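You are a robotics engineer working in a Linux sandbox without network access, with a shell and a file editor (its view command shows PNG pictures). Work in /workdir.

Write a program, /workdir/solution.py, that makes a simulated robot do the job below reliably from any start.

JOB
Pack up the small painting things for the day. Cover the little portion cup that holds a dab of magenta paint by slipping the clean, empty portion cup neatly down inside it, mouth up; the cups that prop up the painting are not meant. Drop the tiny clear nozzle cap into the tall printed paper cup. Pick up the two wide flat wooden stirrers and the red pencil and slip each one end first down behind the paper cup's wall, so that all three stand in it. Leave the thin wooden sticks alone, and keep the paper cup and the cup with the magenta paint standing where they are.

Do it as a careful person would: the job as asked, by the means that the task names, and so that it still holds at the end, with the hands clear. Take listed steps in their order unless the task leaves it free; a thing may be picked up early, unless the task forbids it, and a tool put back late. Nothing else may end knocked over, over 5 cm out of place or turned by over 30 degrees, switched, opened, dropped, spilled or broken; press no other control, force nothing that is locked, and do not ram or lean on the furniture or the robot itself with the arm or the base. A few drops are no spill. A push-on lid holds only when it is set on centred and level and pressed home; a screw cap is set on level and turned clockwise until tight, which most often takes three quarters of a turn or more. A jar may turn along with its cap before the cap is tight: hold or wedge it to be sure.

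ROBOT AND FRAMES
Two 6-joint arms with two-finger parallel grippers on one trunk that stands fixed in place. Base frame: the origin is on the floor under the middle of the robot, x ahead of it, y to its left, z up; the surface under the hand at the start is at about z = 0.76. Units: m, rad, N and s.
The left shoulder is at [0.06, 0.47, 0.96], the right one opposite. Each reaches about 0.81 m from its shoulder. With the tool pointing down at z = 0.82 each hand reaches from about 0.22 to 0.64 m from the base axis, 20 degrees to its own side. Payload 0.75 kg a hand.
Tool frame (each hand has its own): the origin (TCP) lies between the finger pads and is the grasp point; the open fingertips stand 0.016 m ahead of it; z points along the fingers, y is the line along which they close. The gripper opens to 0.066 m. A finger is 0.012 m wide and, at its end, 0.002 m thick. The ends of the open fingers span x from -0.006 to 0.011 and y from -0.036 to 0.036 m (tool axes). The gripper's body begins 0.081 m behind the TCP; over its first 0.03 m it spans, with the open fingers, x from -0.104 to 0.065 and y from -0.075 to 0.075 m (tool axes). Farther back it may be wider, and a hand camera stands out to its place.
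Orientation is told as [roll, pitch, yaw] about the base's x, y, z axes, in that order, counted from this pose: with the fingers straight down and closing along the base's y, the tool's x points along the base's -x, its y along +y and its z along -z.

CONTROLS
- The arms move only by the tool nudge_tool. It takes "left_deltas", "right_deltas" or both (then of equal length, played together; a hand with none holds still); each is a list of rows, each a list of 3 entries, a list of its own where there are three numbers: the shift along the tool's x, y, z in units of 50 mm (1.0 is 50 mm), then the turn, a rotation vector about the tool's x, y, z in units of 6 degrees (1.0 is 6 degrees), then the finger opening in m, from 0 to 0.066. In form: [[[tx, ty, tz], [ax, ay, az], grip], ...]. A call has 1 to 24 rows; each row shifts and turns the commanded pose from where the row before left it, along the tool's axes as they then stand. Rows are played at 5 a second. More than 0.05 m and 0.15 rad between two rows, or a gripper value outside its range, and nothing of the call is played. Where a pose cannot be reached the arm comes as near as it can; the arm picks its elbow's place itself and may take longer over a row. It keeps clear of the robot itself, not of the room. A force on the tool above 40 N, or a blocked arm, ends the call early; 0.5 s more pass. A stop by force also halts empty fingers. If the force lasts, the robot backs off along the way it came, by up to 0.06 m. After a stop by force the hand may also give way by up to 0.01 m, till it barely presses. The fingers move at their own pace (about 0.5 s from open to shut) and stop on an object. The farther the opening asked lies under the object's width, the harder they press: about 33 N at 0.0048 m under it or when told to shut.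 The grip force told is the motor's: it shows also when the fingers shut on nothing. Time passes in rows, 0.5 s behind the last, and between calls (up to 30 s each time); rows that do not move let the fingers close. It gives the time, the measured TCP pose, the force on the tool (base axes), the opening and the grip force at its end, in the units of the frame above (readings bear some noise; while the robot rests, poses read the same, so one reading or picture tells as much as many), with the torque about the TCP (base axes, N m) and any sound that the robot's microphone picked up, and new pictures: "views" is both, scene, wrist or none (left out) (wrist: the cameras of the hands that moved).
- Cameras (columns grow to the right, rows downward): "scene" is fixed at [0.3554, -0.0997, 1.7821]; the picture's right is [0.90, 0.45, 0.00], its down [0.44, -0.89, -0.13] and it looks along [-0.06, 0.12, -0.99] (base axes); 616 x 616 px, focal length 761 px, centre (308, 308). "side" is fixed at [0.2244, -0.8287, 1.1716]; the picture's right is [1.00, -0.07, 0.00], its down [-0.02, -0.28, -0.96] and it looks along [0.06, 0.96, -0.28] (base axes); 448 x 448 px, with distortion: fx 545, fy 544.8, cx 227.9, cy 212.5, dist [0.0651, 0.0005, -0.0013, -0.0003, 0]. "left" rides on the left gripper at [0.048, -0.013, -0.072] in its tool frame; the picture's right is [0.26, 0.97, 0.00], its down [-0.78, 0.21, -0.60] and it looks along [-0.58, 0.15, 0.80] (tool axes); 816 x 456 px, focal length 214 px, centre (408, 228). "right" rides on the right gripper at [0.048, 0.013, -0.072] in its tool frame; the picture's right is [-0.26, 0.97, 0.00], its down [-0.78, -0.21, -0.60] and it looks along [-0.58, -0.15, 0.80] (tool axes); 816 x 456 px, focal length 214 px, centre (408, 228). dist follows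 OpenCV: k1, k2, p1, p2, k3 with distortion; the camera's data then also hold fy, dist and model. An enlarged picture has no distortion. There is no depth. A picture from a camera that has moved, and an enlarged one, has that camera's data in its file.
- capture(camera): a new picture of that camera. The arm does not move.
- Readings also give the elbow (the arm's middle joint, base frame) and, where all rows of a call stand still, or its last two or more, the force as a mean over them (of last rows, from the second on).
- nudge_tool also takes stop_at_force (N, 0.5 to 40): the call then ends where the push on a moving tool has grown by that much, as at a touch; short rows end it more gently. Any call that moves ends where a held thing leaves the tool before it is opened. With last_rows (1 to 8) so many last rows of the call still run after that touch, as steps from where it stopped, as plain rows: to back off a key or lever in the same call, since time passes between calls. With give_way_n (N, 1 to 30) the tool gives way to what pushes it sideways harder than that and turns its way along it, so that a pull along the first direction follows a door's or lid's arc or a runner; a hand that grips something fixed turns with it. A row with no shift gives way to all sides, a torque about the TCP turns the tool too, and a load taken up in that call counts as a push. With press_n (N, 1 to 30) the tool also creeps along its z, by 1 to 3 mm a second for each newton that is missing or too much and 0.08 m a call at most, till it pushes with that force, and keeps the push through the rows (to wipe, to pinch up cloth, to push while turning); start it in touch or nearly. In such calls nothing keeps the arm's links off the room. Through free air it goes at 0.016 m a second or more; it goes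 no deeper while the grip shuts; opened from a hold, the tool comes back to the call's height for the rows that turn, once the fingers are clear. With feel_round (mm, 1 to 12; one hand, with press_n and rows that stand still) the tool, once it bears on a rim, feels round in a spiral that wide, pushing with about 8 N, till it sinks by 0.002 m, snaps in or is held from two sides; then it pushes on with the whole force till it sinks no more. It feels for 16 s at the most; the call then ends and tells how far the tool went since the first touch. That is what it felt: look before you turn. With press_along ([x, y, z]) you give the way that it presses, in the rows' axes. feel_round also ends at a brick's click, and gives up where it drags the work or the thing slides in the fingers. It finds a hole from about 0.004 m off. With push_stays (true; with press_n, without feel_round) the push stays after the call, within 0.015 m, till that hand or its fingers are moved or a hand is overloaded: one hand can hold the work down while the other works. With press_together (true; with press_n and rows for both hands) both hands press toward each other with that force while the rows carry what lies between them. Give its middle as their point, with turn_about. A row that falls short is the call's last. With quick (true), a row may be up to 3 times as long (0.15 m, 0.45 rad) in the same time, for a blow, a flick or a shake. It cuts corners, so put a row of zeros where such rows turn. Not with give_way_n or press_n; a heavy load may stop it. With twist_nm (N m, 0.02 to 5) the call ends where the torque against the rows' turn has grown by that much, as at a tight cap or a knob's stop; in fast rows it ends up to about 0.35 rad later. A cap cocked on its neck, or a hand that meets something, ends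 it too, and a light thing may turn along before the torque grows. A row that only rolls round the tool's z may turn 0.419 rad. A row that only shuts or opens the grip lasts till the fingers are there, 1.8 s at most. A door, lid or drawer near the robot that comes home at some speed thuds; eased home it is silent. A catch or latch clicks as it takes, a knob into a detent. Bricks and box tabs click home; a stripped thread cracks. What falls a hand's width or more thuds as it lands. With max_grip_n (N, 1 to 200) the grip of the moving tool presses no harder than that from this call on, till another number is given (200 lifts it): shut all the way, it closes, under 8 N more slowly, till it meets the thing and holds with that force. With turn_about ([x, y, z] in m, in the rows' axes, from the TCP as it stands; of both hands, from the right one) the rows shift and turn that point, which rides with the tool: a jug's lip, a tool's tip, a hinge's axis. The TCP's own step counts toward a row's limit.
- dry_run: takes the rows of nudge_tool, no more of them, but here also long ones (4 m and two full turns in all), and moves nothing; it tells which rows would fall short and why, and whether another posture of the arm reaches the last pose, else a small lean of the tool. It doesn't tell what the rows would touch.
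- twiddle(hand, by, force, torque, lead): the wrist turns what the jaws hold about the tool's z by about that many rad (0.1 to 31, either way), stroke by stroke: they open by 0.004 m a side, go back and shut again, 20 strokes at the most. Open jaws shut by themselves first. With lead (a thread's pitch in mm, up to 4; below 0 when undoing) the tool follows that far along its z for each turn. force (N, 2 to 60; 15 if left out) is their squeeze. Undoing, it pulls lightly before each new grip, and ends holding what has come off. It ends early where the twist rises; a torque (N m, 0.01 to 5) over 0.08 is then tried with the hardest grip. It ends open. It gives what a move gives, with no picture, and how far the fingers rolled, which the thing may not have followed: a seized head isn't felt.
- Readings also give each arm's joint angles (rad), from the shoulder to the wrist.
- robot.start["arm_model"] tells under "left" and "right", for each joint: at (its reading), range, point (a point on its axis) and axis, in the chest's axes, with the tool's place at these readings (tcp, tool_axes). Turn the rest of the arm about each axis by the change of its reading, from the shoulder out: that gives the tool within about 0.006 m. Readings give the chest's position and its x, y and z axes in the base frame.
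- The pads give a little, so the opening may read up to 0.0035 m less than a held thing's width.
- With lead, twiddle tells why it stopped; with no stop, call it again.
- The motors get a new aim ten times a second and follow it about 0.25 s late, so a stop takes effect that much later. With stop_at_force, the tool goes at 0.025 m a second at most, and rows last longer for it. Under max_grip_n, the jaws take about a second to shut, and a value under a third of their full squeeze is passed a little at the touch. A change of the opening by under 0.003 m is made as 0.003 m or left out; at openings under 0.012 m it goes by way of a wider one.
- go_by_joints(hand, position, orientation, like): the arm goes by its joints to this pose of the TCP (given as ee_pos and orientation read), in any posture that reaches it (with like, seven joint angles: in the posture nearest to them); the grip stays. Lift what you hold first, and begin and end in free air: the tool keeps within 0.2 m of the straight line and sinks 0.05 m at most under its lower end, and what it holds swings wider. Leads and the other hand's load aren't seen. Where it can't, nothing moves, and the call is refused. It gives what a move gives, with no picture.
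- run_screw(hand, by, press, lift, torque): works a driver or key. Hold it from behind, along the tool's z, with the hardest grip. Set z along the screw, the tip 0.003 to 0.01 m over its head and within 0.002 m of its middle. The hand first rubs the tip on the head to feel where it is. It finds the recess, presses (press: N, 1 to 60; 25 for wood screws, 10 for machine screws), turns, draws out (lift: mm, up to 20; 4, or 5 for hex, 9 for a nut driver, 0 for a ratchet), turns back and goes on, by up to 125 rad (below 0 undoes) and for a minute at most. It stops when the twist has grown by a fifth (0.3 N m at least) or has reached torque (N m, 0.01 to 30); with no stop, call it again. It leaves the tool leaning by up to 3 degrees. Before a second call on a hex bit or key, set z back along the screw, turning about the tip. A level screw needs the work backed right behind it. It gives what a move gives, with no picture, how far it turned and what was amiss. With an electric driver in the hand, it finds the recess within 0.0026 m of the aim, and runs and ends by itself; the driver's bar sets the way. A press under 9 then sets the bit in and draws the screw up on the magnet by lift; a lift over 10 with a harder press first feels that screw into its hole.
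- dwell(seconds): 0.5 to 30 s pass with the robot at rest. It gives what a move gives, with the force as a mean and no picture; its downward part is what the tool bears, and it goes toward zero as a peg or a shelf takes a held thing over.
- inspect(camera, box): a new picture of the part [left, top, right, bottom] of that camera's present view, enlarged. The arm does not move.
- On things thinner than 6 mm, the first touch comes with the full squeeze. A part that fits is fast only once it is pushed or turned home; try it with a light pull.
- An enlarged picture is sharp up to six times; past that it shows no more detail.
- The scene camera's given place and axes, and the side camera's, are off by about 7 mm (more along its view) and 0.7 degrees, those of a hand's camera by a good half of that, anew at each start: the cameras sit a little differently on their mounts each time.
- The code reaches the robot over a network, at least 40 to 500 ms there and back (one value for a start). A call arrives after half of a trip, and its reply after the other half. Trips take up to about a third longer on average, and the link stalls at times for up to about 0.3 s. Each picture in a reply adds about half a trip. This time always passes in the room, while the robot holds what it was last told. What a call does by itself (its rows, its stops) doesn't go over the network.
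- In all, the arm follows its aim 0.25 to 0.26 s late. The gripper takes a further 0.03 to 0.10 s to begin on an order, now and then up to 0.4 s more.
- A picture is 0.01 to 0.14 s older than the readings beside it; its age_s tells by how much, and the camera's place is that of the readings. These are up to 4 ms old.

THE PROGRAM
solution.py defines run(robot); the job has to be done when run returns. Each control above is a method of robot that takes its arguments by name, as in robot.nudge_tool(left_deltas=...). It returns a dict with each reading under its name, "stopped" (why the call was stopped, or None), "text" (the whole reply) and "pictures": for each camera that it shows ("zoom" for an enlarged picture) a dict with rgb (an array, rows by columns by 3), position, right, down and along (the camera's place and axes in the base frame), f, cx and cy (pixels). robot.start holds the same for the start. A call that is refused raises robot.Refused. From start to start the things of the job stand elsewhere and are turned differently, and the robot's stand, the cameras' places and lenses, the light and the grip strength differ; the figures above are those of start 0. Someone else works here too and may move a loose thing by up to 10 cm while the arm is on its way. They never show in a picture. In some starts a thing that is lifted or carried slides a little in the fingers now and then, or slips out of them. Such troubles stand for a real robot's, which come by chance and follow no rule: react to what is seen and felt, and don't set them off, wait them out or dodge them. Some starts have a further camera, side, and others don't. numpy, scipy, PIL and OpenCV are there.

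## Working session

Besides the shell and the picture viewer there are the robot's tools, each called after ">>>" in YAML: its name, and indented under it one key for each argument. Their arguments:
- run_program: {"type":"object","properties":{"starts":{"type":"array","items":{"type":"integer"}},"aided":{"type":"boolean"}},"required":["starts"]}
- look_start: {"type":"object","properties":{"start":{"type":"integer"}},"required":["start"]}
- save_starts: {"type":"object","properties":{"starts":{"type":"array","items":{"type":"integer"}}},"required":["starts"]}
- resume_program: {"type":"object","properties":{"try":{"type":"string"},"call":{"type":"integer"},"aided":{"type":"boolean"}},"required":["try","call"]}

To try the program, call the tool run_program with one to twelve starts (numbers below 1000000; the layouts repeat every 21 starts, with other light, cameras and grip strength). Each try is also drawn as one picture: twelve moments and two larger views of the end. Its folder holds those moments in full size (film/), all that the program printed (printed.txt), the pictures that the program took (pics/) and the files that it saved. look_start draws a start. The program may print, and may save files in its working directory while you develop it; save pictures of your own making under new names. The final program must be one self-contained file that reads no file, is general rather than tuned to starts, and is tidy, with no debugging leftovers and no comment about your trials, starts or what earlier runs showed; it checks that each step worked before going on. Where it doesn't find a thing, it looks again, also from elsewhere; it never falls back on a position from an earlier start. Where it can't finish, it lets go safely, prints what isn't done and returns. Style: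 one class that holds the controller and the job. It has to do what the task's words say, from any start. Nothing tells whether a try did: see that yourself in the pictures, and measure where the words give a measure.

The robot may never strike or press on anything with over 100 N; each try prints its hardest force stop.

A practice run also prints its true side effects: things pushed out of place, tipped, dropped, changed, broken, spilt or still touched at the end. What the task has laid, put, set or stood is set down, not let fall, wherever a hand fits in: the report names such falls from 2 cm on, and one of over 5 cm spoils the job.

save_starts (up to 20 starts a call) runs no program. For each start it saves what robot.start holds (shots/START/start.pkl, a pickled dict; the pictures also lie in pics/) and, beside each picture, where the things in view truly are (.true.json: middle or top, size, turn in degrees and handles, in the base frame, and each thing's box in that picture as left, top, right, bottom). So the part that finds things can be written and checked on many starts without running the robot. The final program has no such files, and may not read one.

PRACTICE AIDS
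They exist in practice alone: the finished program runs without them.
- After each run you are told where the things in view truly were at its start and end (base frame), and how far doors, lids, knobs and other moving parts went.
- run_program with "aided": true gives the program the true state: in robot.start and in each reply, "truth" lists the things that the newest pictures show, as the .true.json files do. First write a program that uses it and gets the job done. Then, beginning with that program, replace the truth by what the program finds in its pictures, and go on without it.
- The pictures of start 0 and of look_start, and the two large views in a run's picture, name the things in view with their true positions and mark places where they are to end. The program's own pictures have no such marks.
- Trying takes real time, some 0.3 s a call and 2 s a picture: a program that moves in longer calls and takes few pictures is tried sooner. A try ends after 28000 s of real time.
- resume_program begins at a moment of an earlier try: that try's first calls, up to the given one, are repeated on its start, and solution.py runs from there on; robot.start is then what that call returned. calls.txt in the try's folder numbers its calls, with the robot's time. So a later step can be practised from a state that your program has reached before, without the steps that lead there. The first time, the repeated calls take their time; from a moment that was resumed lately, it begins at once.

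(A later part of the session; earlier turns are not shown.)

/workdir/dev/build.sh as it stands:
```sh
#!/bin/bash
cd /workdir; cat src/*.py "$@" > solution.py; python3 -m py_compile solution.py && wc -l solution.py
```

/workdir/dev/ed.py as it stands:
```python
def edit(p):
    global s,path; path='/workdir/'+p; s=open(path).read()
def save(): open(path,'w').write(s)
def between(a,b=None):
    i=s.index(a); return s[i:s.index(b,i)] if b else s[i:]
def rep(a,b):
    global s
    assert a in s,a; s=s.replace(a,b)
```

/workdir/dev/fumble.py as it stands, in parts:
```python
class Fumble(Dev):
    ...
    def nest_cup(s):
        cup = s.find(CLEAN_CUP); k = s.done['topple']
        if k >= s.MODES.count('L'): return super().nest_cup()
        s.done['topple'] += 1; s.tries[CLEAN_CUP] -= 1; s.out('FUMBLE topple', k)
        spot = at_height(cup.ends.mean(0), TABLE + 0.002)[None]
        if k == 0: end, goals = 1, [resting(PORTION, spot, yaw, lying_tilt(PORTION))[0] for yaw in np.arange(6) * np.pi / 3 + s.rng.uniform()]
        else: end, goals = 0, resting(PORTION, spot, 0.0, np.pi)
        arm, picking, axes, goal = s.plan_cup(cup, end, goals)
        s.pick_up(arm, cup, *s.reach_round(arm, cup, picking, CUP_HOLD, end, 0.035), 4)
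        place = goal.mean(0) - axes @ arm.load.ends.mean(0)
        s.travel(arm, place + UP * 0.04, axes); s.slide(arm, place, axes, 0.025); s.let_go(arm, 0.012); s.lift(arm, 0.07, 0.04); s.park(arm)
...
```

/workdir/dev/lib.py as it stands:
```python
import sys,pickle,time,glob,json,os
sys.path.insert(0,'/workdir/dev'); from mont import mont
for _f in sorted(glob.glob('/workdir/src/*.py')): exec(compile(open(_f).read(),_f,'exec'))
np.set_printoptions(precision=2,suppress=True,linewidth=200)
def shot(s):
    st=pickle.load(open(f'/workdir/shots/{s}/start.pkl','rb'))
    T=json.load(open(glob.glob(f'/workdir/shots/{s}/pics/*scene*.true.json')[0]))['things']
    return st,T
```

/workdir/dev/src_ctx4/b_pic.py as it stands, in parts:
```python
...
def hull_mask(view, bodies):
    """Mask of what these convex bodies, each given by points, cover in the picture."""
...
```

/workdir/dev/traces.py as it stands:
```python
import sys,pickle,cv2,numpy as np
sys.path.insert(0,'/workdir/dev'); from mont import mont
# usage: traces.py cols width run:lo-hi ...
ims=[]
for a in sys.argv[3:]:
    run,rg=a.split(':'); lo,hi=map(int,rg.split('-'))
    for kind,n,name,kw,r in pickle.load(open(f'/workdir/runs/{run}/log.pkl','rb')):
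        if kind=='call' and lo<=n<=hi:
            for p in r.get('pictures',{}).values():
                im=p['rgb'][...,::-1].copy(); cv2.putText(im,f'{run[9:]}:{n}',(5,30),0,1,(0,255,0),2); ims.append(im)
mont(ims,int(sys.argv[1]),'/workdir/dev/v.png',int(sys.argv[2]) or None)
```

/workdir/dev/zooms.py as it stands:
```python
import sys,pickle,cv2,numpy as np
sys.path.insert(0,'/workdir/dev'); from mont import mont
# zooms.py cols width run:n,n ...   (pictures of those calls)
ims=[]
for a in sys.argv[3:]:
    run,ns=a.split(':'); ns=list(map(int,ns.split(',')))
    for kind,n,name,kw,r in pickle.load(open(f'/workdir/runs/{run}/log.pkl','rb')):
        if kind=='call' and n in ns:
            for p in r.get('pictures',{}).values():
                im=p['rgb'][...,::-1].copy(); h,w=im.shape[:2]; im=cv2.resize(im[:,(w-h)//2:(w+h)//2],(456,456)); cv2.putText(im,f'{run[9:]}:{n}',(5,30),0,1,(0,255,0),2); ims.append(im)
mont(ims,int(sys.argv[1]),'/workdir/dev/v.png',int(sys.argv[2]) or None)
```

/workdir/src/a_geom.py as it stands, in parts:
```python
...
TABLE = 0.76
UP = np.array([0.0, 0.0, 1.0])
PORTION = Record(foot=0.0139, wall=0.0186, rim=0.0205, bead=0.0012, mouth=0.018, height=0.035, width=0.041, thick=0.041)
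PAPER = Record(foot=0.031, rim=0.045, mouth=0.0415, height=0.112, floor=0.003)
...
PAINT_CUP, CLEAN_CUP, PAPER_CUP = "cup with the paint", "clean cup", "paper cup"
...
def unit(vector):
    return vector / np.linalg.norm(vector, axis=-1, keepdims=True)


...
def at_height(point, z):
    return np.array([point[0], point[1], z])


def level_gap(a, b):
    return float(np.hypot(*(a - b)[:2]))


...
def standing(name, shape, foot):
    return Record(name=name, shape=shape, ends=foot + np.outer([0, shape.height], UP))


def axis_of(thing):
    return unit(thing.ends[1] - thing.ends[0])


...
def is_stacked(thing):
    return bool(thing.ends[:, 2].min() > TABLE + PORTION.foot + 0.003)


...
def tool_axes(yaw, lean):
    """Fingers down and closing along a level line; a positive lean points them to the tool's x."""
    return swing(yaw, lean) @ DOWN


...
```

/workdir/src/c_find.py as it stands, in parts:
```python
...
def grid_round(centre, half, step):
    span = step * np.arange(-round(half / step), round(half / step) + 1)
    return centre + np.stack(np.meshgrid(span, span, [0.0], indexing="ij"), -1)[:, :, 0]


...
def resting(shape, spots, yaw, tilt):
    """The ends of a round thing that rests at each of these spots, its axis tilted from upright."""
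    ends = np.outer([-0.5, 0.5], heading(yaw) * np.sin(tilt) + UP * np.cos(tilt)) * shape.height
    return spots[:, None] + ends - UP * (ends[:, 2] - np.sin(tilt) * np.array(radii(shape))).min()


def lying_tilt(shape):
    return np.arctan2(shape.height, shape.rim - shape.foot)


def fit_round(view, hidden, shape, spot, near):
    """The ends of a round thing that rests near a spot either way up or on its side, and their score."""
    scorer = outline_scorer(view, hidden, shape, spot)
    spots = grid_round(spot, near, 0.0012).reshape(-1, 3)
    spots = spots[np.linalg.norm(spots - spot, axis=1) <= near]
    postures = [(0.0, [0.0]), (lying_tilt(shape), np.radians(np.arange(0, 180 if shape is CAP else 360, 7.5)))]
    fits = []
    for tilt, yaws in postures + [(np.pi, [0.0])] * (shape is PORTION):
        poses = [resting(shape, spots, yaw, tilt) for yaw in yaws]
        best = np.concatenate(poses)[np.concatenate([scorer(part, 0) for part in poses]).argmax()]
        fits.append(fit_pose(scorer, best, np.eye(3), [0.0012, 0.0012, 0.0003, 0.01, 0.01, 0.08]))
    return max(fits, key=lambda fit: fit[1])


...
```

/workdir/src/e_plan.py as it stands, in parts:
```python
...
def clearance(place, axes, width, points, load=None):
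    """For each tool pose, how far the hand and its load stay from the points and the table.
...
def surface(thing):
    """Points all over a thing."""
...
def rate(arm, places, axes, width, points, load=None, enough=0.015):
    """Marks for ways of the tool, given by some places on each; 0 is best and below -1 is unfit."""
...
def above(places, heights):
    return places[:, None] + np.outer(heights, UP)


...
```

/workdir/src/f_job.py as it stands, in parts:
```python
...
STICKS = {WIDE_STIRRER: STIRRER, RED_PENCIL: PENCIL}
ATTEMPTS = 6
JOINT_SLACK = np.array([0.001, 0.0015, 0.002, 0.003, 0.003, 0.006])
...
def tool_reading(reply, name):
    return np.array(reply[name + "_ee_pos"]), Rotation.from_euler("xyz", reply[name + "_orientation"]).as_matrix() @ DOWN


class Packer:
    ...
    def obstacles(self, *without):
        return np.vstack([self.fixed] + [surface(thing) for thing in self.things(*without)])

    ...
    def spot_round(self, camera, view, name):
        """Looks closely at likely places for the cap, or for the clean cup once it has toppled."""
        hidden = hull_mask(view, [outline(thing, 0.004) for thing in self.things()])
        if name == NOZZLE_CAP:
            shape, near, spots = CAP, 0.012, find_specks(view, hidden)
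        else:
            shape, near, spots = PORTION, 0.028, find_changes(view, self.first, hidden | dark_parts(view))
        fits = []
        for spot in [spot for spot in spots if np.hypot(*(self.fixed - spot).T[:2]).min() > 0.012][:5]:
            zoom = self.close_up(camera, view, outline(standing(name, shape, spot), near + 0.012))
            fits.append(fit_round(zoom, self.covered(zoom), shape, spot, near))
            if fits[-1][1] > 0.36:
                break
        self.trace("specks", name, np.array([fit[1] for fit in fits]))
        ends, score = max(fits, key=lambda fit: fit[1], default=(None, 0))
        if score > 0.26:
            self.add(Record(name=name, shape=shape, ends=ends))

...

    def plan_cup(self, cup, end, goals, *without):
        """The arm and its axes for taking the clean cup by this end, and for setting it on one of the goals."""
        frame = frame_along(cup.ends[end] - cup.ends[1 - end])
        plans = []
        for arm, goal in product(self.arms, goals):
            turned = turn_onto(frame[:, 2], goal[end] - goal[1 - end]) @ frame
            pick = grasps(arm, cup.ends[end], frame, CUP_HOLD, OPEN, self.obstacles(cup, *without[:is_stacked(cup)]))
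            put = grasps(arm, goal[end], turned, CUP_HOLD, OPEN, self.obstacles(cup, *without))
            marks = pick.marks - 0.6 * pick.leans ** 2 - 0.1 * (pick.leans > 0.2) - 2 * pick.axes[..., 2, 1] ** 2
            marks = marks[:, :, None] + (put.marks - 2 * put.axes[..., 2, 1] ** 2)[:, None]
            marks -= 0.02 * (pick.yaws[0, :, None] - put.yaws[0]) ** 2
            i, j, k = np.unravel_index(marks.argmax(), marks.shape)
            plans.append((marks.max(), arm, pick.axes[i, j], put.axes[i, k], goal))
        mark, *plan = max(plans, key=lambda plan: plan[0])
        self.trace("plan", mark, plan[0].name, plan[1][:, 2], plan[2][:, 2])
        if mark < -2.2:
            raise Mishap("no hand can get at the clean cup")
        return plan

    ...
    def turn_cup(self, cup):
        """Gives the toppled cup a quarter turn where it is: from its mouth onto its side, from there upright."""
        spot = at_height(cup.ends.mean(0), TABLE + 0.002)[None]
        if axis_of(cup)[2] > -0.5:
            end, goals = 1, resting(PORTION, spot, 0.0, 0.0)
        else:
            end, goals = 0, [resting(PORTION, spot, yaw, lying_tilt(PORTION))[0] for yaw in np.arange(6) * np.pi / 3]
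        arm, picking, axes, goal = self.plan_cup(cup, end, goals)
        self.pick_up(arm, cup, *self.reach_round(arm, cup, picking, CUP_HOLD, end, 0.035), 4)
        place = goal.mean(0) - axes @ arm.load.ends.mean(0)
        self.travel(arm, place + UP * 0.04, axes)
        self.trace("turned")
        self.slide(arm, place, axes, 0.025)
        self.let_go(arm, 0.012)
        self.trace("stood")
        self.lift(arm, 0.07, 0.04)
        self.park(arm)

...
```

```bash
cd /workdir; cp -r src dev/src_ctx5; cat > dev/e1.py <<'E'
exec(open('/workdir/dev/ed.py').read())
edit('src/f_job.py')
rep('''    def plan_cup(self, cup, end, goals, *without):
        """The arm and its axes for taking the clean cup by this end, and for setting it on one of the goals."""
''','''    def plan_cup(self, cup, end, goals, outer=None):
        """The arm and its axes for taking the clean cup by this end, and for setting it on one of the goals.

        To set it into an outer cup, the hand leans so that its camera sees that one past the load.
        """
''')
rep('''self.obstacles(cup, *without[:is_stacked(cup)]))''','''self.obstacles(cup, outer if is_stacked(cup) else None))''')
rep('''self.obstacles(cup, *without))
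            marks = pick.marks - 0.6 * pick.leans ** 2 - 0.1 * (pick.leans > 0.2) - 2 * pick.axes[..., 2, 1] ** 2
''','''self.obstacles(cup, outer))
            blind = 4 * np.maximum(pick.leans - 0.05, 0) if outer else 0
            marks = pick.marks - 0.6 * pick.leans ** 2 - blind - 2 * pick.axes[..., 2, 1] ** 2
''')
rep('''[resting(PORTION, spot, yaw, lying_tilt(PORTION))[0] for yaw in np.arange(6) * np.pi / 3]''','''[resting(PORTION, spot, yaw, 1.85)[0] for yaw in np.arange(6) * np.pi / 3]''')
save()
edit('dev/fumble.py')
rep('''else: end, goals = 0, resting(PORTION, spot, 0.0, np.pi)''','''else: w = axis_of(cup); end, goals = 0, resting(PORTION, spot, np.arctan2(w[1], w[0]), 2.65)''')
save()
E
python3 dev/e1.py && dev/build.sh dev/hooks.py dev/fumble.py
```

```text
1849 solution.py
```

>>> run_program:
  starts: [9,13]

```text
start 9: the program ran to its end; ended at 284 s after 146 calls; force stops 0; side effects: none; picture: runs/020_start9/film.png
truly, at the start (base frame, m): clean portion cup middle [0.384, 0.042, 0.777], turned 137.0 degrees; clean portion cup middle [0.29, 0.026, 0.777], turned 24.0 degrees; nozzle cap middle [0.238, -0.091, 0.775], turned 147.0 degrees; paper cup middle [0.42, -0.06, 0.816], turned -90.0 degrees; wide stirrer middle [0.4, 0.17, 0.761], turned 0.0 degrees; wide stirrer middle [0.34, 0.12, 0.761], turned 0.0 degrees; pencil middle [0.4, -0.199, 0.764], turned 144.0 degrees; small riser cup middle [0.626, -0.045, 0.78], turned -90.0 degrees
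truly, at the end (base frame, m): clean portion cup middle [0.29, 0.026, 0.799], turned -7.0 degrees; clean portion cup middle [0.29, 0.026, 0.777], turned 25.0 degrees; nozzle cap middle [0.238, -0.091, 0.775], turned 147.0 degrees; paper cup middle [0.42, -0.06, 0.816], turned -90.0 degrees; wide stirrer middle [0.4, 0.17, 0.761], turned 0.0 degrees; wide stirrer middle [0.34, 0.12, 0.761], turned 0.0 degrees; pencil middle [0.4, -0.199, 0.764], turned 144.0 degrees; lid middle [0.55, -0.45, 0.842], turned -90.0 degrees; black paint tub middle [0.55, -0.45, 0.803], turned -90.0 degrees
Setback: no hand can get at the clean cup.

start 13: the program ran to its end; ended at 180 s after 88 calls; force stops 0; side effects: none; picture: runs/020_start13/film.png
truly, at the start (base frame, m): clean portion cup middle [0.45, 0.1, 0.777], turned -90.0 degrees; clean portion cup middle [0.383, 0.102, 0.777], turned 40.0 degrees; nozzle cap middle [0.334, 0.013, 0.775], turned 11.0 degrees; paper cup middle [0.463, 0.002, 0.816], turned -19.0 degrees; wide stirrer middle [0.45, 0.22, 0.761], turned 0.0 degrees; wide stirrer middle [0.39, 0.17, 0.761], turned 0.0 degrees; pencil middle [0.454, -0.117, 0.764], turned 164.0 degrees
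truly, at the end (base frame, m): clean portion cup middle [0.383, 0.101, 0.799], turned -96.0 degrees; clean portion cup middle [0.383, 0.102, 0.777], turned 40.0 degrees; nozzle cap middle [0.334, 0.013, 0.775], turned 11.0 degrees; paper cup middle [0.463, 0.002, 0.816], turned -19.0 degrees; wide stirrer middle [0.45, 0.22, 0.761], turned 0.0 degrees; wide stirrer middle [0.39, 0.17, 0.761], turned 0.0 degrees; pencil middle [0.454, -0.117, 0.764], turned 164.0 degrees; lid middle [0.6, -0.4, 0.842], turned -90.0 degrees; black paint tub middle [0.6, -0.4, 0.803], turned -90.0 degrees
Setback: the clean cup is not where it was.
Setback: no hand can get at the clean cup.
```

```bash
cd /workdir; for d in runs/020_*; do echo == $d; grep -v -e settle -e learn -e " cam " $d/out.txt | cut -c1-200 | head -40; done
```

```text
== runs/020_start13
[4] specks nozzle cap [0.44]
[4] survey 20 er cup[482  -4]  paint[401  92] an cup[468  91] tirrer[408 161] tirrer[467 212] pencil[ 468 -124] le cap[352   4] | packed  4.2
[40] specks nozzle cap [0.44]
[40] survey 21 er cup[464   5]  paint[383 103] an cup[450 101] tirrer[390 171] tirrer[449 221] pencil[ 449 -114] le cap[334  15] | packed  4.7
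[40] FUMBLE topple 0
[40] plan -0.66 left [-0.41 -0.49 -0.77] [-0.35 -0.53 -0.77]
[44] find_again clean cup 0.992 [[-0.93  2.16  0.  ] [-0.93  2.16  0.  ]]
[46] find_again clean cup 0.015 [[2.2  1.76 0.  ] [2.2  1.76 0.  ]]
[46] MISHAP the clean cup is not where it was
[54] specks clean cup [0.13 0.38]
[55] specks nozzle cap [0.43]
[55] survey 23 er cup[464   6]  paint[382 103] tirrer[389 172] tirrer[448 222] pencil[ 449 -113] an cup[510  61] le cap[333  15] | packed  12.4
[55] FUMBLE topple 1
[55] plan -9.673 left [-0.21 -0.27  0.94] [ 0.13 -0.54 -0.83]
[55] MISHAP no hand can get at the clean cup
[58] specks clean cup [0.12 0.38]
[59] specks nozzle cap [0.44]
[59] survey 23 er cup[464   6]  paint[382 103] tirrer[389 172] tirrer[448 222] pencil[ 449 -113] an cup[510  61] le cap[333  15] | packed  12.5
[59] plan -0.785 left [-0.08 -0.57 -0.82] [-0.07 -0.57 -0.82]
[63] find_again clean cup 0.992 [[-0.03  1.45  0.  ] [-0.03  1.45  0.  ]]
[65] find_again clean cup 0.986 [[0.31 1.19 0.  ] [0.31 1.19 0.  ]]
[67] taken left [509.89  65.48 795.42] w 38.4 F [-12.    7.    2.5] 4.9
[72] find_again cup with the paint 0.981 [[0.09 1.48 0.  ] [0.09 1.48 0.  ]]
[73] aim 0.484 0.406 [[-2.25  0.12  1.63] [-1.79  0.09  1.31]] [ 0.04 -0.51  0.69] [ -2.43 -25.43  11.23]
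[75] aim 0.485 0.228 [[-0.29  0.04  0.43] [-0.22  0.01  0.39]] [0.01 1.16 0.11] [ 0.03 -0.86  4.57]
[77] aim 0.479 0.243 [[ 0.02  0.03 -0.03] [-0.04  0.02  0.01]] [-0.06 -0.01  0.18] [0.26 0.65 1.92]
[79] lower left [383.34 108.72 823.3 ] w 38.1 F [ 2.1 -1.1  7.7] 4.7
[83] find_again clean cup 0.455 [[ 0.1  -1.4  -0.35] [-0.28 -1.33 -0.35]]
[88] specks nozzle cap [0.44]
[88] survey 20 er cup[464   6] tirrer[389 172] tirrer[448 222] pencil[ 449 -113] le cap[333  15] | packed cup int 3.7
== runs/020_start9
[8] specks nozzle cap [0.36 0.11 0.09 0.11 0.11]
[8] survey 25 er cup[426 -60] an cup[391  43]  paint[296  27] tirrer[346 122] tirrer[407 172] pencil[ 401 -197] le cap[242 -91] | packed  9.1
[48] specks nozzle cap [0.29 0.1  0.1  0.17 0.09]
[48] survey 26 er cup[420 -58] an cup[384  44]  paint[290  27] tirrer[339 122] tirrer[399 172] pencil[ 396 -194] le cap[238 -90] | packed  9.7
[48] FUMBLE topple 0
[48] plan -0.466 left [ 0.64  0.   -0.77] [-0.16 -0.61 -0.77]
[52] find_again clean cup 0.984 [[-0.57  0.25  0.  ] [-0.57  0.25  0.  ]]
[54] find_again clean cup 0.963 [[-0.2  -0.55  0.  ] [-0.2  -0.55  0.  ]]
[56] taken left [379.54  44.19 794.54] w 38.9 F [-3.2  8.8  4.8] 3.9
[68] specks clean cup [0.32]
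[73] specks nozzle cap [0.3  0.1  0.09 0.09 0.14]
[73] survey 27 er cup[420 -58]  paint[291  27] tirrer[340 121] tirrer[400 171] pencil[ 397 -194] an cup[383  47] le cap[238 -90] | packed  13.9
[73] FUMBLE topple 1
[73] plan -9.179 left [ 0.25  0.91 -0.33] [ 0.08 -0.05 -1.  ]
[73] MISHAP no hand can get at the clean cup
[75] specks clean cup [0.31]
[80] specks nozzle cap [0.29 0.09 0.11 0.09 0.13]
[80] survey 29 er cup[420 -58]  paint[291  27] tirrer[340 121] tirrer[400 171] pencil[ 397 -194] an cup[383  47] le cap[238 -90] | packed  12.1
[80] plan -0.546 left [-0.17 -0.61 -0.77] [-0.46 -0.45 -0.77]
[84] find_again clean cup 0.33 [[-0.83 -1.31  0.37] [-1.87 -1.04  0.38]]
[86] find_again clean cup 0.404 [[-0.06 -0.49  0.3 ] [-0.02 -0.51  0.31]]
[88] taken left [387.02  61.75 784.87] w 40.0 F [-8.1  6.8  4.8] 3.4
[92] turned left [386.42  51.19 838.12] w 40.0 F [-17.3  13.3   2.1] 3.0
[95] stood left [384.12  51.08 796.61] w 64.0 F [-8.4  6.   5. ] 0.0
[106] specks nozzle cap [0.29 0.09 0.1  0.15 0.09]
[106] survey 31 er cup[420 -58] an cup[384  48]  paint[290  27] tirrer[339 122] tirrer[399 172] pencil[ 396 -194] le cap[238 -90] | packed  9.3
[106] plan -0.005 left [-0.03 -0.08 -1.  ] [-0.03 -0.08 -1.  ]
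[110] find_again clean cup 0.985 [[-0.55  1.06  0.  ] [-0.55  1.06  0.  ]]
[112] find_again clean cup 0.952 [[ 0.34 -0.14  0.  ] [ 0.34 -0.14  0.  ]]
[114] taken left [382.64  48.21 797.49] w 38.9 F [-2.9  3.8  4.5] 4.3
[118] find_again cup with the paint 0.936 [[-0.96  0.14  0.  ] [-0.96  0.14  0.  ]]
[119] aim 0.447 0.449 [[-0.95 -0.17 -0.32] [-0.63 -0.17 -0.34]] [ 0.03 -0.34  0.45] [ -6.34 -22.55  12.99]
[123] aim 0.463 0.261 [[ 0.18 -0.07 -0.19] [ 0.12 -0.07 -0.19]] [0.2  0.43 0.03] [-0.4   0.52  5.12]
[130] aim 0.465 0.259 [[ 0.06 -0.05 -0.11] [ 0.02 -0.04 -0.11]] [-0.01  0.2  -0.06] [ 0.12 -0.38 -0.11]
[132] lower left [290.6   27.56 821.62] w 38.9 F [ 1.7 -3.3  6.1] 4.2
[136] find_again clean cup 0.513 [[0.37 0.69 0.28] [0.61 0.98 0.28]]
[146] specks nozzle cap [0.29 0.1  0.1  0.1  0.16]
[146] survey 27 er cup[420 -58] tirrer[339 122] tirrer[399 172] pencil[ 396 -194] le cap[237 -90] | packed cup int 9.0
```

```bash
cd /workdir; grep -l "not where it was" runs/01[0-8]_*/printed.txt | head -20; cat > dev/e1.py <<'E'
exec(open('/workdir/dev/ed.py').read())
edit('dev/fumble.py')
rep('''        arm, picking, axes, goal = s.plan_cup(cup, end, goals)
''','''        global grasps
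        old = grasps
        def wide(arm, spot, frame, hold, width, points):
            yaws, leans = np.meshgrid(np.radians(np.arange(-180, 180, 10.0)), np.radians(np.arange(-80, 81, 5.0)))
            axes = frame @ tool_axes(yaws.ravel(), leans.ravel())
            marks = rate(arm, above(spot - axes @ hold, [0, 0.04, 0.09]), axes, width, points)
            return Record(yaws=yaws, leans=leans * 0.3, axes=axes.reshape(*yaws.shape, 3, 3), marks=marks.reshape(yaws.shape))
        if k: grasps = wide
        try: arm, picking, axes, goal = s.plan_cup(cup, end, goals)
        finally: grasps = old
''')
save()
E
python3 dev/e1.py && dev/build.sh dev/hooks.py dev/fumble.py;  python3 dev/zooms.py 3 600 020_start13:44,46 019_start13:44,46,0 
```

```text
runs/011_start1/printed.txt
runs/012_start6/printed.txt
runs/012_start8/printed.txt
runs/013_start10/printed.txt
runs/014_start13/printed.txt
runs/014_start15/printed.txt
runs/014_start17/printed.txt
runs/015_start20/printed.txt
runs/016_start0/printed.txt
runs/016_start2/printed.txt
runs/016_start3/printed.txt
runs/016_start4/printed.txt
runs/017_start23/printed.txt
runs/017_start27/printed.txt
runs/018_start21/printed.txt
runs/018_start31/printed.txt
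runs/018_start32/printed.txt
runs/018_start35/printed.txt
1858 solution.py
```

>>> run_program:
  starts: [9,5]

```text
start 9: the program ran to its end; ended at 797 s after 317 calls; force stops 0; side effects: portion cup tipped; picture: runs/021_start9/film.png
truly, at the start (base frame, m): clean portion cup middle [0.384, 0.042, 0.777], turned 137.0 degrees; clean portion cup middle [0.29, 0.026, 0.777], turned 24.0 degrees; nozzle cap middle [0.238, -0.091, 0.775], turned 147.0 degrees; paper cup middle [0.42, -0.06, 0.816], turned -90.0 degrees; wide stirrer middle [0.4, 0.17, 0.761], turned 0.0 degrees; wide stirrer middle [0.34, 0.12, 0.761], turned 0.0 degrees; pencil middle [0.4, -0.199, 0.764], turned 144.0 degrees; small riser cup middle [0.626, -0.045, 0.78], turned -90.0 degrees
truly, at the end (base frame, m): clean portion cup middle [0.388, 0.059, 0.777], turned 121.0 degrees; clean portion cup middle [0.29, 0.026, 0.777], turned 24.0 degrees; nozzle cap middle [0.238, -0.091, 0.775], turned 147.0 degrees; paper cup middle [0.424, -0.073, 0.816], turned -90.0 degrees; wide stirrer middle [0.4, 0.17, 0.761], turned 0.0 degrees; wide stirrer middle [0.34, 0.12, 0.761], turned 0.0 degrees; pencil middle [0.4, -0.199, 0.764], turned 144.0 degrees; lid middle [0.55, -0.45, 0.842], turned -90.0 degrees; black paint tub middle [0.55, -0.45, 0.803], turned -90.0 degrees
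Setback: no clean cup is to be seen.
Setback: no clean cup is to be seen.
Setback: no clean cup is to be seen.
Setback: no clean cup is to be seen.
Setback: no clean cup is to be seen.
Setback: no clean cup is to be seen.
Not done: the clean cup is not packed.

start 5: the program ran to its end; ended at 244 s after 120 calls; force stops 0; side effects: none; picture: runs/021_start5/film.png
truly, at the start (base frame, m): clean portion cup middle [0.419, 0.045, 0.777], turned 53.0 degrees; clean portion cup middle [0.311, 0.052, 0.777], turned 178.0 degrees; nozzle cap middle [0.275, -0.076, 0.775], turned -3.0 degrees; paper cup middle [0.42, -0.06, 0.816], turned -90.0 degrees; wide stirrer middle [0.419, 0.173, 0.761], turned -7.0 degrees; wide stirrer middle [0.34, 0.12, 0.761], turned 0.0 degrees; pencil middle [0.4, -0.19, 0.764], turned -90.0 degrees
truly, at the end (base frame, m): clean portion cup middle [0.311, 0.052, 0.799], turned 33.0 degrees; clean portion cup middle [0.311, 0.052, 0.777], turned 178.0 degrees; nozzle cap middle [0.275, -0.076, 0.775], turned -3.0 degrees; paper cup middle [0.42, -0.06, 0.816], turned -90.0 degrees; wide stirrer middle [0.419, 0.173, 0.761], turned -7.0 degrees; wide stirrer middle [0.34, 0.12, 0.761], turned 0.0 degrees; pencil middle [0.4, -0.19, 0.764], turned -90.0 degrees; lid middle [0.55, -0.45, 0.842], turned -90.0 degrees; black paint tub middle [0.55, -0.45, 0.803], turned -90.0 degrees
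Setback: no hand can get at the clean cup.
```

```bash
cd /workdir; for d in runs/021_start9; do echo == $d; grep -v -e settle -e learn -e " cam " $d/out.txt | cut -c1-200 | head -40; done; grep -v -e settle -e learn -e " cam " runs/021_start5/out.txt | cut -c1-160 | grep -e plan -e specks -e MISH -e FUMB
```

```text
== runs/021_start9
[8] specks nozzle cap [0.36 0.11 0.09 0.11 0.15]
[8] survey 24 er cup[426 -60] an cup[391  43]  paint[296  27] tirrer[346 122] tirrer[407 172] pencil[ 401 -197] le cap[242 -91] | packed  9.4
[48] specks nozzle cap [0.29 0.1  0.1  0.16 0.1 ]
[48] survey 26 er cup[418 -58] an cup[382  44]  paint[288  27] tirrer[337 122] tirrer[397 172] pencil[ 394 -194] le cap[237 -89] | packed  9.2
[48] FUMBLE topple 0
[48] plan -0.466 left [ 0.64  0.   -0.77] [-0.16 -0.61 -0.77]
[52] find_again clean cup 0.983 [[0.1  0.27 0.  ] [0.1  0.27 0.  ]]
[55] find_again clean cup 0.953 [[-0.37 -0.48  0.  ] [-0.37 -0.48  0.  ]]
[58] taken left [377.19  41.88 796.94] w 40.0 F [-2.6  8.4  3.5] 3.0
[70] specks clean cup [0.32]
[75] specks nozzle cap [0.3  0.11 0.1  0.11 0.12]
[75] survey 26 er cup[418 -59]  paint[289  27] tirrer[338 121] tirrer[398 171] pencil[ 394 -195] an cup[381  47] le cap[236 -90] | packed  12.5
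[75] FUMBLE topple 1
[75] plan -2.029 left [ 0.26  0.29 -0.92] [-0.21 -0.76 -0.62]
[79] find_again clean cup 0.345 [[ 0.03 -0.21  0.19] [ 0.04 -0.21  0.16]]
[82] find_again clean cup 0.313 [[ 0.24 -0.    0.26] [ 0.1   0.04  0.26]]
[89] taken left [374.92  26.78 779.09] w 30.7 F [ 4.2 -9.1 14.9] 3.5
[104] specks clean cup [0.21 0.09 0.18 0.18 0.2 ]
[109] specks nozzle cap [0.3  0.11 0.09 0.13 0.08]
[109] survey 25 er cup[423 -69]  paint[288  27] tirrer[337 121] tirrer[398 171] pencil[ 394 -195] le cap[236 -90] | packed  29.0
[133] MISHAP no clean cup is to be seen
[139] specks clean cup [0.21 0.08 0.17 0.16 0.19]
[144] specks nozzle cap [0.29 0.11 0.1  0.16 0.12]
[144] survey 26 er cup[422 -72]  paint[288  27] tirrer[337 121] tirrer[398 171] pencil[ 394 -195] le cap[235 -90] | packed  28.4
[168] MISHAP no clean cup is to be seen
[174] specks clean cup [0.23 0.07 0.17 0.18 0.19]
[179] specks nozzle cap [0.3  0.11 0.09 0.14 0.17]
[179] survey 27 er cup[422 -72]  paint[288  27] tirrer[337 121] tirrer[398 171] pencil[ 394 -195] le cap[236 -90] | packed  27.2
[203] MISHAP no clean cup is to be seen
[209] specks clean cup [0.21 0.07 0.15 0.22 0.19]
[214] specks nozzle cap [0.31 0.11 0.1  0.13 0.16]
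[214] survey 27 er cup[422 -72]  paint[288  27] tirrer[337 121] tirrer[397 171] pencil[ 394 -195] le cap[235 -90] | packed  24.7
[238] MISHAP no clean cup is to be seen
[243] specks clean cup [0.22 0.06 0.18 0.18]
[248] specks nozzle cap [0.3  0.1  0.09 0.1  0.15]
[248] survey 26 er cup[422 -72]  paint[288  27] tirrer[337 121] tirrer[398 171] pencil[ 394 -195] le cap[236 -90] | packed  22.4
[272] MISHAP no clean cup is to be seen
[278] specks clean cup [0.21 0.06 0.18 0.22 0.19]
[283] specks nozzle cap [0.29 0.09 0.11 0.17 0.14]
[283] survey 26 er cup[422 -72]  paint[288  27] tirrer[337 121] tirrer[397 171] pencil[ 394 -195] le cap[236 -90] | packed  26.8
[4] specks nozzle cap [0.46]
[40] specks nozzle cap [0.47]
[40] FUMBLE topple 0
[40] plan -0.588 left [-0.32 -0.56 -0.77] [ 0.02 -0.63 -0.77]
[62] specks clean cup [0.36]
[63] specks nozzle cap [0.47]
[63] FUMBLE topple 1
[63] plan -3.495 right [-0.02  0.71 -0.7 ] [ 0.71 -0.07 -0.7 ]
[63] MISHAP no hand can get at the clean cup
[66] specks clean cup [0.35 0.21]
[67] specks nozzle cap [0.48]
[67] plan -0.584 left [ 0.03 -0.64 -0.77] [-0.39 -0.51 -0.77]
[89] specks nozzle cap [0.47]
[89] plan -0.018 left [ 0.   -0.17 -0.98] [ 0.   -0.17 -0.98]
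[120] specks nozzle cap [0.47]
```

```bash
cd /workdir; python3 dev/zooms.py 3 500 021_start9:99,100,101,102,103,104 && echo ok
```

```text
ok
```

View /workdir/dev/v.png

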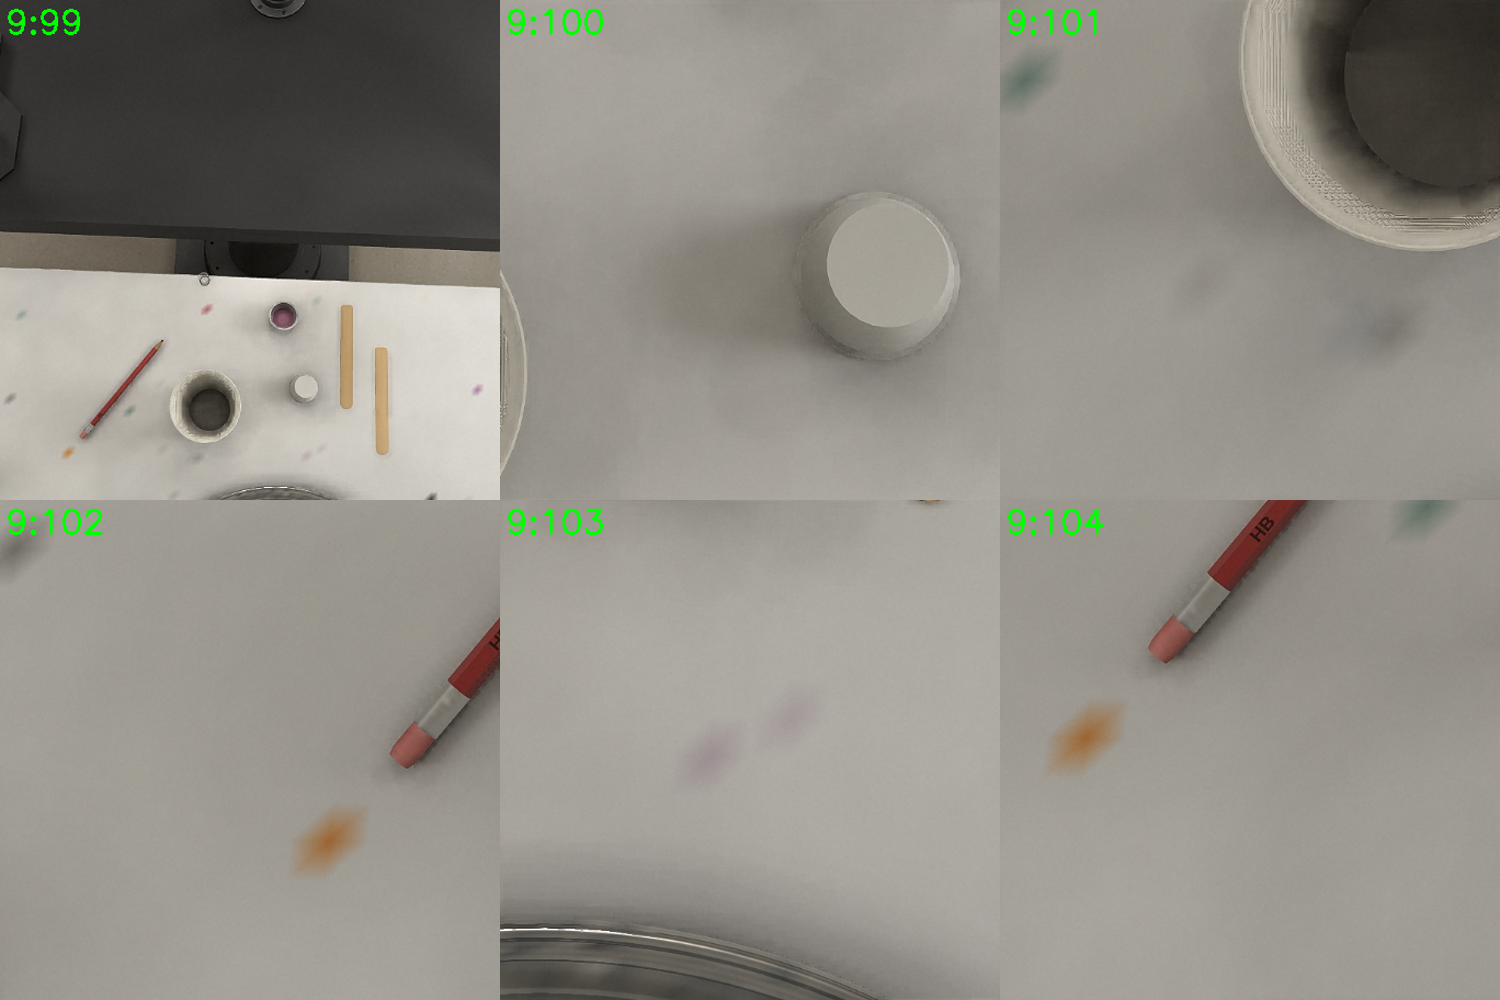

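```bash
cd /workdir; cat > dev/e1.py <<'E'
exec(open('/workdir/dev/ed.py').read())
edit('src/c_find.py')
rep('''grid_round(spot, near, 0.0012).reshape(-1, 3)''','''grid_round(spot, near, max(near / 22, 0.0012)).reshape(-1, 3)''')
save()
E
python3 dev/e1.py; cat > dev/t30.py <<'E'
exec(open('/workdir/dev/lib.py').read())
for run,ns in (('021_start9',[70,100,101,102,103,104,135,170]),('021_start5',[62,65,66]),('020_start13',[53,54]),('019_start13',[62,65]),('019_start9',[69])):
    for e in pickle.load(open(f'/workdir/runs/{run}/log.pkl','rb')):
        if e[0]=='zoom' and e[1] in ns:
            v=Record(**e[3]); p=e[4]['points']; spot=at_height(p.mean(0),TABLE)
            out=[]
            for near in (0.028,0.04):
                t=time.time(); ends,sc=fit_round(v,hull_mask(v,[]),PORTION,spot,near)
                out+=[round(sc,2),np.round(unit(ends[1]-ends[0])[2],2),np.round(level_gap(ends.mean(0),spot)*1000),round(time.time()-t,1),'|']
            print(run,e[1],*out)
E
python3 dev/t30.py
```

```text
021_start9 70 0.32 0.18 3.0 3.8 | 0.31 0.18 4.0 3.6 |
021_start9 100 0.24 1.0 30.0 3.6 | 0.29 -1.0 33.0 3.6 |
021_start9 101 0.14 0.19 28.0 3.2 | 0.16 0.18 39.0 3.0 |
021_start9 102 0.18 0.18 29.0 3.5 | 0.2 0.18 37.0 3.4 |
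021_start9 103 0.18 0.18 15.0 3.0 | 0.19 0.18 12.0 3.2 |
021_start9 104 0.2 0.18 28.0 3.5 | 0.25 0.18 31.0 3.6 |
021_start9 135 0.24 1.0 30.0 3.4 | 0.27 -1.0 33.0 3.0 |
021_start9 170 0.24 1.0 30.0 3.3 | 0.28 -1.0 33.0 3.4 |
021_start5 62 0.35 0.18 8.0 3.0 | 0.36 0.18 6.0 3.5 |
021_start5 65 0.34 0.18 8.0 3.0 | 0.35 0.18 6.0 2.6 |
021_start5 66 0.21 0.18 17.0 2.8 | 0.22 0.18 39.0 2.9 |
020_start13 53 0.13 0.19 18.0 3.1 | 0.17 0.18 41.0 3.2 |
020_start13 54 0.43 1.0 20.0 3.0 | 0.43 1.0 20.0 2.6 |
019_start13 62 0.35 0.18 3.0 3.6 | 0.32 0.18 2.0 3.6 |
019_start13 65 0.37 0.18 3.0 3.0 | 0.38 0.18 4.0 2.9 |
019_start9 69 0.32 0.18 3.0 3.0 | 0.32 0.18 3.0 3.4 |
```

```bash
cd /workdir; sed -i 's/shape, near, spots = PORTION, 0.028,/shape, near, spots = PORTION, 0.04,/' src/f_job.py; grep -n "PORTION, 0.04," src/f_job.py; sed -i 's/^ATTEMPTS = 6/ATTEMPTS = 6/' src/f_job.py; dev/build.sh dev/hooks.py dev/fumble.py
```

```text
260:            shape, near, spots = PORTION, 0.04, find_changes(view, self.first, hidden | dark_parts(view))
1858 solution.py
```

>>> run_program:
  starts: [9]

```text
start 9: the program ran to its end; ended at 753 s after 313 calls; force stops 0; side effects: portion cup tipped; picture: runs/022_start9/film.png
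truly, at the start (base frame, m): clean portion cup middle [0.384, 0.042, 0.777], turned 137.0 degrees; clean portion cup middle [0.29, 0.026, 0.777], turned 24.0 degrees; nozzle cap middle [0.238, -0.091, 0.775], turned 147.0 degrees; paper cup middle [0.42, -0.06, 0.816], turned -90.0 degrees; wide stirrer middle [0.4, 0.17, 0.761], turned 0.0 degrees; wide stirrer middle [0.34, 0.12, 0.761], turned 0.0 degrees; pencil middle [0.4, -0.199, 0.764], turned 144.0 degrees; small riser cup middle [0.626, -0.045, 0.78], turned -90.0 degrees
truly, at the end (base frame, m): clean portion cup middle [0.379, 0.068, 0.777], turned 150.0 degrees; clean portion cup middle [0.29, 0.026, 0.777], turned 24.0 degrees; nozzle cap middle [0.238, -0.091, 0.775], turned 147.0 degrees; paper cup middle [0.421, -0.078, 0.816], turned -90.0 degrees; wide stirrer middle [0.4, 0.17, 0.761], turned 0.0 degrees; wide stirrer middle [0.34, 0.12, 0.761], turned 0.0 degrees; pencil middle [0.4, -0.199, 0.764], turned 144.0 degrees; lid middle [0.55, -0.45, 0.842], turned -90.0 degrees; black paint tub middle [0.55, -0.45, 0.803], turned -90.0 degrees
Setback: no clean cup is to be seen.
Setback: no clean cup is to be seen.
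Setback: no clean cup is to be seen.
Setback: no clean cup is to be seen.
Setback: no clean cup is to be seen.
Not done: the clean cup is not packed.
```

```bash
cd /workdir; grep -v -e settle -e learn -e " cam " -e "nozzle cap" runs/022_start9/out.txt | cut -c1-200 | sed -n 8,45p
```

```text
[68] specks clean cup [0.34]
[73] survey 26 er cup[418 -59]  paint[288  27] tirrer[337 121] tirrer[397 171] pencil[ 394 -195] an cup[382  46] le cap[237 -90] | packed  12.6
[73] FUMBLE topple 1
[73] plan -2.027 left [ 0.26  0.29 -0.92] [-0.22 -0.75 -0.62]
[77] find_again clean cup 0.324 [[-0.09 -0.11  0.23] [-0.27 -0.05  0.2 ]]
[80] find_again clean cup 0.312 [[ 0.16 -0.49  0.29] [ 0.28 -0.51  0.23]]
[87] taken left [372.61  24.75 779.28] w 30.3 F [-7.4 16.8 13.6] 5.7
[102] specks clean cup [0.28 0.15 0.19 0.17 0.18]
[107] survey 25 er cup[419 -66]  paint[288  27] tirrer[337 121] tirrer[398 171] pencil[ 394 -195] an cup[384  56] le cap[237 -90] | packed  26.8
[107] plan -0.209 left [ 0.5   0.04 -0.86] [-0.38 -0.58 -0.72]
[111] find_again clean cup 0.257 [[-1.39  0.06  0.05] [-1.32  0.03  0.05]]
[113] find_again clean cup 0.203 [[-0.33 -0.43  0.08] [-0.3  -0.44  0.08]]
[115] taken left [378.37  56.78 795.06] w 32.6 F [-4.7  8.3  4.6] 4.5
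[119] turned left [392.32  69.95 835.71] w 32.6 F [-13.1   6.9   4.1] 4.0
[122] stood left [394.49  69.7  795.73] w 56.6 F [-1.7  0.7  0. ] 0.1
[133] specks clean cup [0.21 0.07 0.19 0.17 0.2 ]
[138] survey 26 er cup[420 -77]  paint[288  27] tirrer[337 121] tirrer[398 171] pencil[ 394 -195] le cap[237 -90] | packed  27.1
[162] MISHAP no clean cup is to be seen
[168] specks clean cup [0.19 0.07 0.18 0.18 0.17]
[173] survey 27 er cup[420 -77]  paint[288  27] tirrer[337 121] tirrer[398 171] pencil[ 394 -195] le cap[235 -91] | packed  26.0
[197] MISHAP no clean cup is to be seen
[203] specks clean cup [0.2  0.09 0.19 0.18 0.18]
[208] survey 28 er cup[420 -77]  paint[288  27] tirrer[337 121] tirrer[398 171] pencil[ 394 -195] le cap[235 -91] | packed  29.1
[232] MISHAP no clean cup is to be seen
[238] specks clean cup [0.19 0.06 0.19 0.19 0.17]
[243] survey 29 er cup[420 -77]  paint[288  27] tirrer[337 121] tirrer[398 171] pencil[ 394 -195] le cap[237 -90] | packed  21.1
[267] MISHAP no clean cup is to be seen
[273] specks clean cup [0.2  0.07 0.19 0.2  0.17]
[278] survey 27 er cup[420 -77]  paint[288  27] tirrer[337 121] tirrer[398 171] pencil[ 394 -195] le cap[237 -90] | packed  19.3
[302] MISHAP no clean cup is to be seen
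[308] specks clean cup [0.2  0.07 0.19 0.19 0.17]
[313] survey 30 er cup[420 -77]  paint[288  27] tirrer[337 121] tirrer[398 171] pencil[ 394 -195] le cap[235 -91] | packed  23.0
```

```bash
cd /workdir; cat > dev/t31.py <<'E'
exec(open('/workdir/dev/lib.py').read())
L=pickle.load(open('/workdir/runs/022_start9/log.pkl','rb'))
paper=standing(PAPER_CUP,PAPER,np.array([0.419,-0.064,TABLE])); pts=surface(paper)
for e in L:
    if e[0]=='call' and 73<e[1]<128 and e[2] in('nudge_tool','go_by_joints'):
        p,R=tool_reading(e[4],'left'); loc=(pts-p)@R
        print(e[1],e[2][:5],len(e[3].get('left_deltas',[])),np.round(p*1000),R[:,2],R[:,0],round(float(clearance(p[None]+UP*0,R[None],e[4]['left_width'],pts)[0])*1000), e[4]['left_ft_force'])
E
python3 dev/t31.py; python3 dev/traces.py 3 500 022_start9:110-125
```

```text
74 nudge 16 [421. 236. 994.] [-0.02  0.09 -1.  ] [0.06 0.99 0.09] 278 [-14.5, 9.8, -5.3]
75 nudge 16 [374.  24. 865.] [ 0.25  0.26 -0.93] [0.22 0.92 0.32] 16 [-11.4, 23.7, 1.0]
78 nudge 9 [375.  26. 809.] [ 0.25  0.27 -0.93] [0.21 0.92 0.33] 0 [-6.6, 8.1, 4.2]
79 nudge 2 [375.  25. 809.] [ 0.24  0.26 -0.93] [0.21 0.92 0.32] 0 [-10.8, 22.2, 2.7]
81 nudge 9 [378.  22. 784.] [ 0.26  0.25 -0.93] [0.19 0.93 0.31] 0 [-3.6, 8.3, 9.6]
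82 nudge 2 [378.  22. 781.] [ 0.26  0.25 -0.93] [0.22 0.92 0.31] 0 [-7.3, 17.3, 15.3]
83 nudge 2 [378.  22. 781.] [ 0.26  0.25 -0.93] [0.22 0.92 0.31] 0 [9.1, -16.4, 17.7]
84 nudge 2 [378.  22. 781.] [ 0.25  0.25 -0.93] [0.21 0.93 0.31] 0 [-0.8, 8.4, 15.0]
85 nudge 2 [378.  23. 781.] [ 0.25  0.25 -0.93] [0.2  0.93 0.31] 0 [0.6, 6.7, 15.7]
86 nudge 2 [378.  22. 781.] [ 0.25  0.25 -0.93] [0.21 0.93 0.31] 0 [7.1, -6.9, 14.7]
87 nudge 3 [373.  22. 778.] [ 0.24  0.26 -0.94] [0.2  0.93 0.31] 0 [-7.4, 16.8, 13.6]
89 nudge 7 [370.  19. 825.] [ 0.24  0.25 -0.94] [0.21 0.93 0.3 ] 2 [7.5, -13.1, -8.1]
90 nudge 22 [387.  41. 850.] [-0.19 -0.76 -0.62] [ 0.15  0.6  -0.79] 46 [3.2, -2.0, 4.5]
91 nudge 12 [385.  44. 808.] [-0.2  -0.76 -0.62] [ 0.14  0.6  -0.79] 15 [-5.9, 4.4, 6.0]
92 nudge 1 [386.  44. 808.] [-0.2  -0.76 -0.62] [ 0.14  0.6  -0.79] 15 [-4.1, 3.1, 4.2]
93 nudge 13 [385.  44. 876.] [-0.21 -0.76 -0.62] [ 0.15  0.6  -0.79] 41 [-1.2, 0.0, -9.2]
94 nudge 14 [ 384.  244. 1012.] [-0.06 -0.68 -0.73] [ 0.09  0.73 -0.68] 233 [14.5, -4.9, -0.2]
95 nudge 14 [ 255.  419. 1049.] [ 0.11 -0.39 -0.91] [-0.22  0.89 -0.41] 299 [11.9, -0.1, 4.5]
96 go_by 0 [ 250.  420. 1047.] [ 0.08 -0.38 -0.92] [-0.21  0.9  -0.39] 299 [-3.2, -0.2, -3.9]
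108 nudge 16 [406. 267. 973.] [ 0.2   0.09 -0.98] [0.65 0.74 0.2 ] 249 [-10.9, 8.0, -2.2]
109 nudge 15 [379.  54. 886.] [ 0.5   0.02 -0.87] [0.86 0.09 0.5 ] 42 [-8.0, 14.6, 3.3]
112 nudge 9 [378.  54. 832.] [ 0.5   0.02 -0.87] [0.86 0.09 0.5 ] 29 [1.8, -3.4, 4.2]
114 nudge 10 [378.  54. 796.] [ 0.49  0.02 -0.87] [0.86 0.09 0.49] 18 [-0.9, 0.0, 5.0]
115 nudge 3 [378.  55. 794.] [ 0.49  0.03 -0.87] [0.86 0.1  0.49] 18 [-4.7, 8.3, 4.6]
117 nudge 7 [378.  55. 841.] [ 0.49  0.03 -0.87] [0.87 0.09 0.49] 47 [3.2, -4.8, -6.8]
118 nudge 13 [372.  81. 838.] [-0.09 -0.18 -0.98] [ 0.76  0.62 -0.18] 64 [-12.4, 12.7, 1.2]
119 nudge 12 [397.  68. 837.] [-0.36 -0.6  -0.71] [ 0.28  0.66 -0.7 ] 54 [-13.1, 6.9, 4.1]
121 nudge 12 [399.  68. 797.] [-0.35 -0.61 -0.72] [ 0.28  0.66 -0.7 ] 15 [-8.0, 7.5, 5.3]
122 nudge 1 [399.  68. 797.] [-0.35 -0.61 -0.72] [ 0.28  0.66 -0.7 ] 15 [-1.7, 0.7, 0.0]
124 nudge 13 [399.  69. 863.] [-0.35 -0.6  -0.72] [ 0.28  0.67 -0.69] 63 [-1.2, -0.6, -8.8]
125 nudge 14 [ 396.  261. 1005.] [-0.13 -0.58 -0.81] [ 0.12  0.8  -0.59] 236 [15.1, -5.5, -0.3]
126 nudge 14 [ 254.  418. 1050.] [ 0.1  -0.39 -0.91] [-0.22  0.89 -0.41] 301 [11.7, 1.0, 2.5]
127 go_by 0 [ 250.  420. 1048.] [ 0.09 -0.38 -0.92] [-0.21  0.9  -0.39] 300 [-1.7, -0.8, -3.2]
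```

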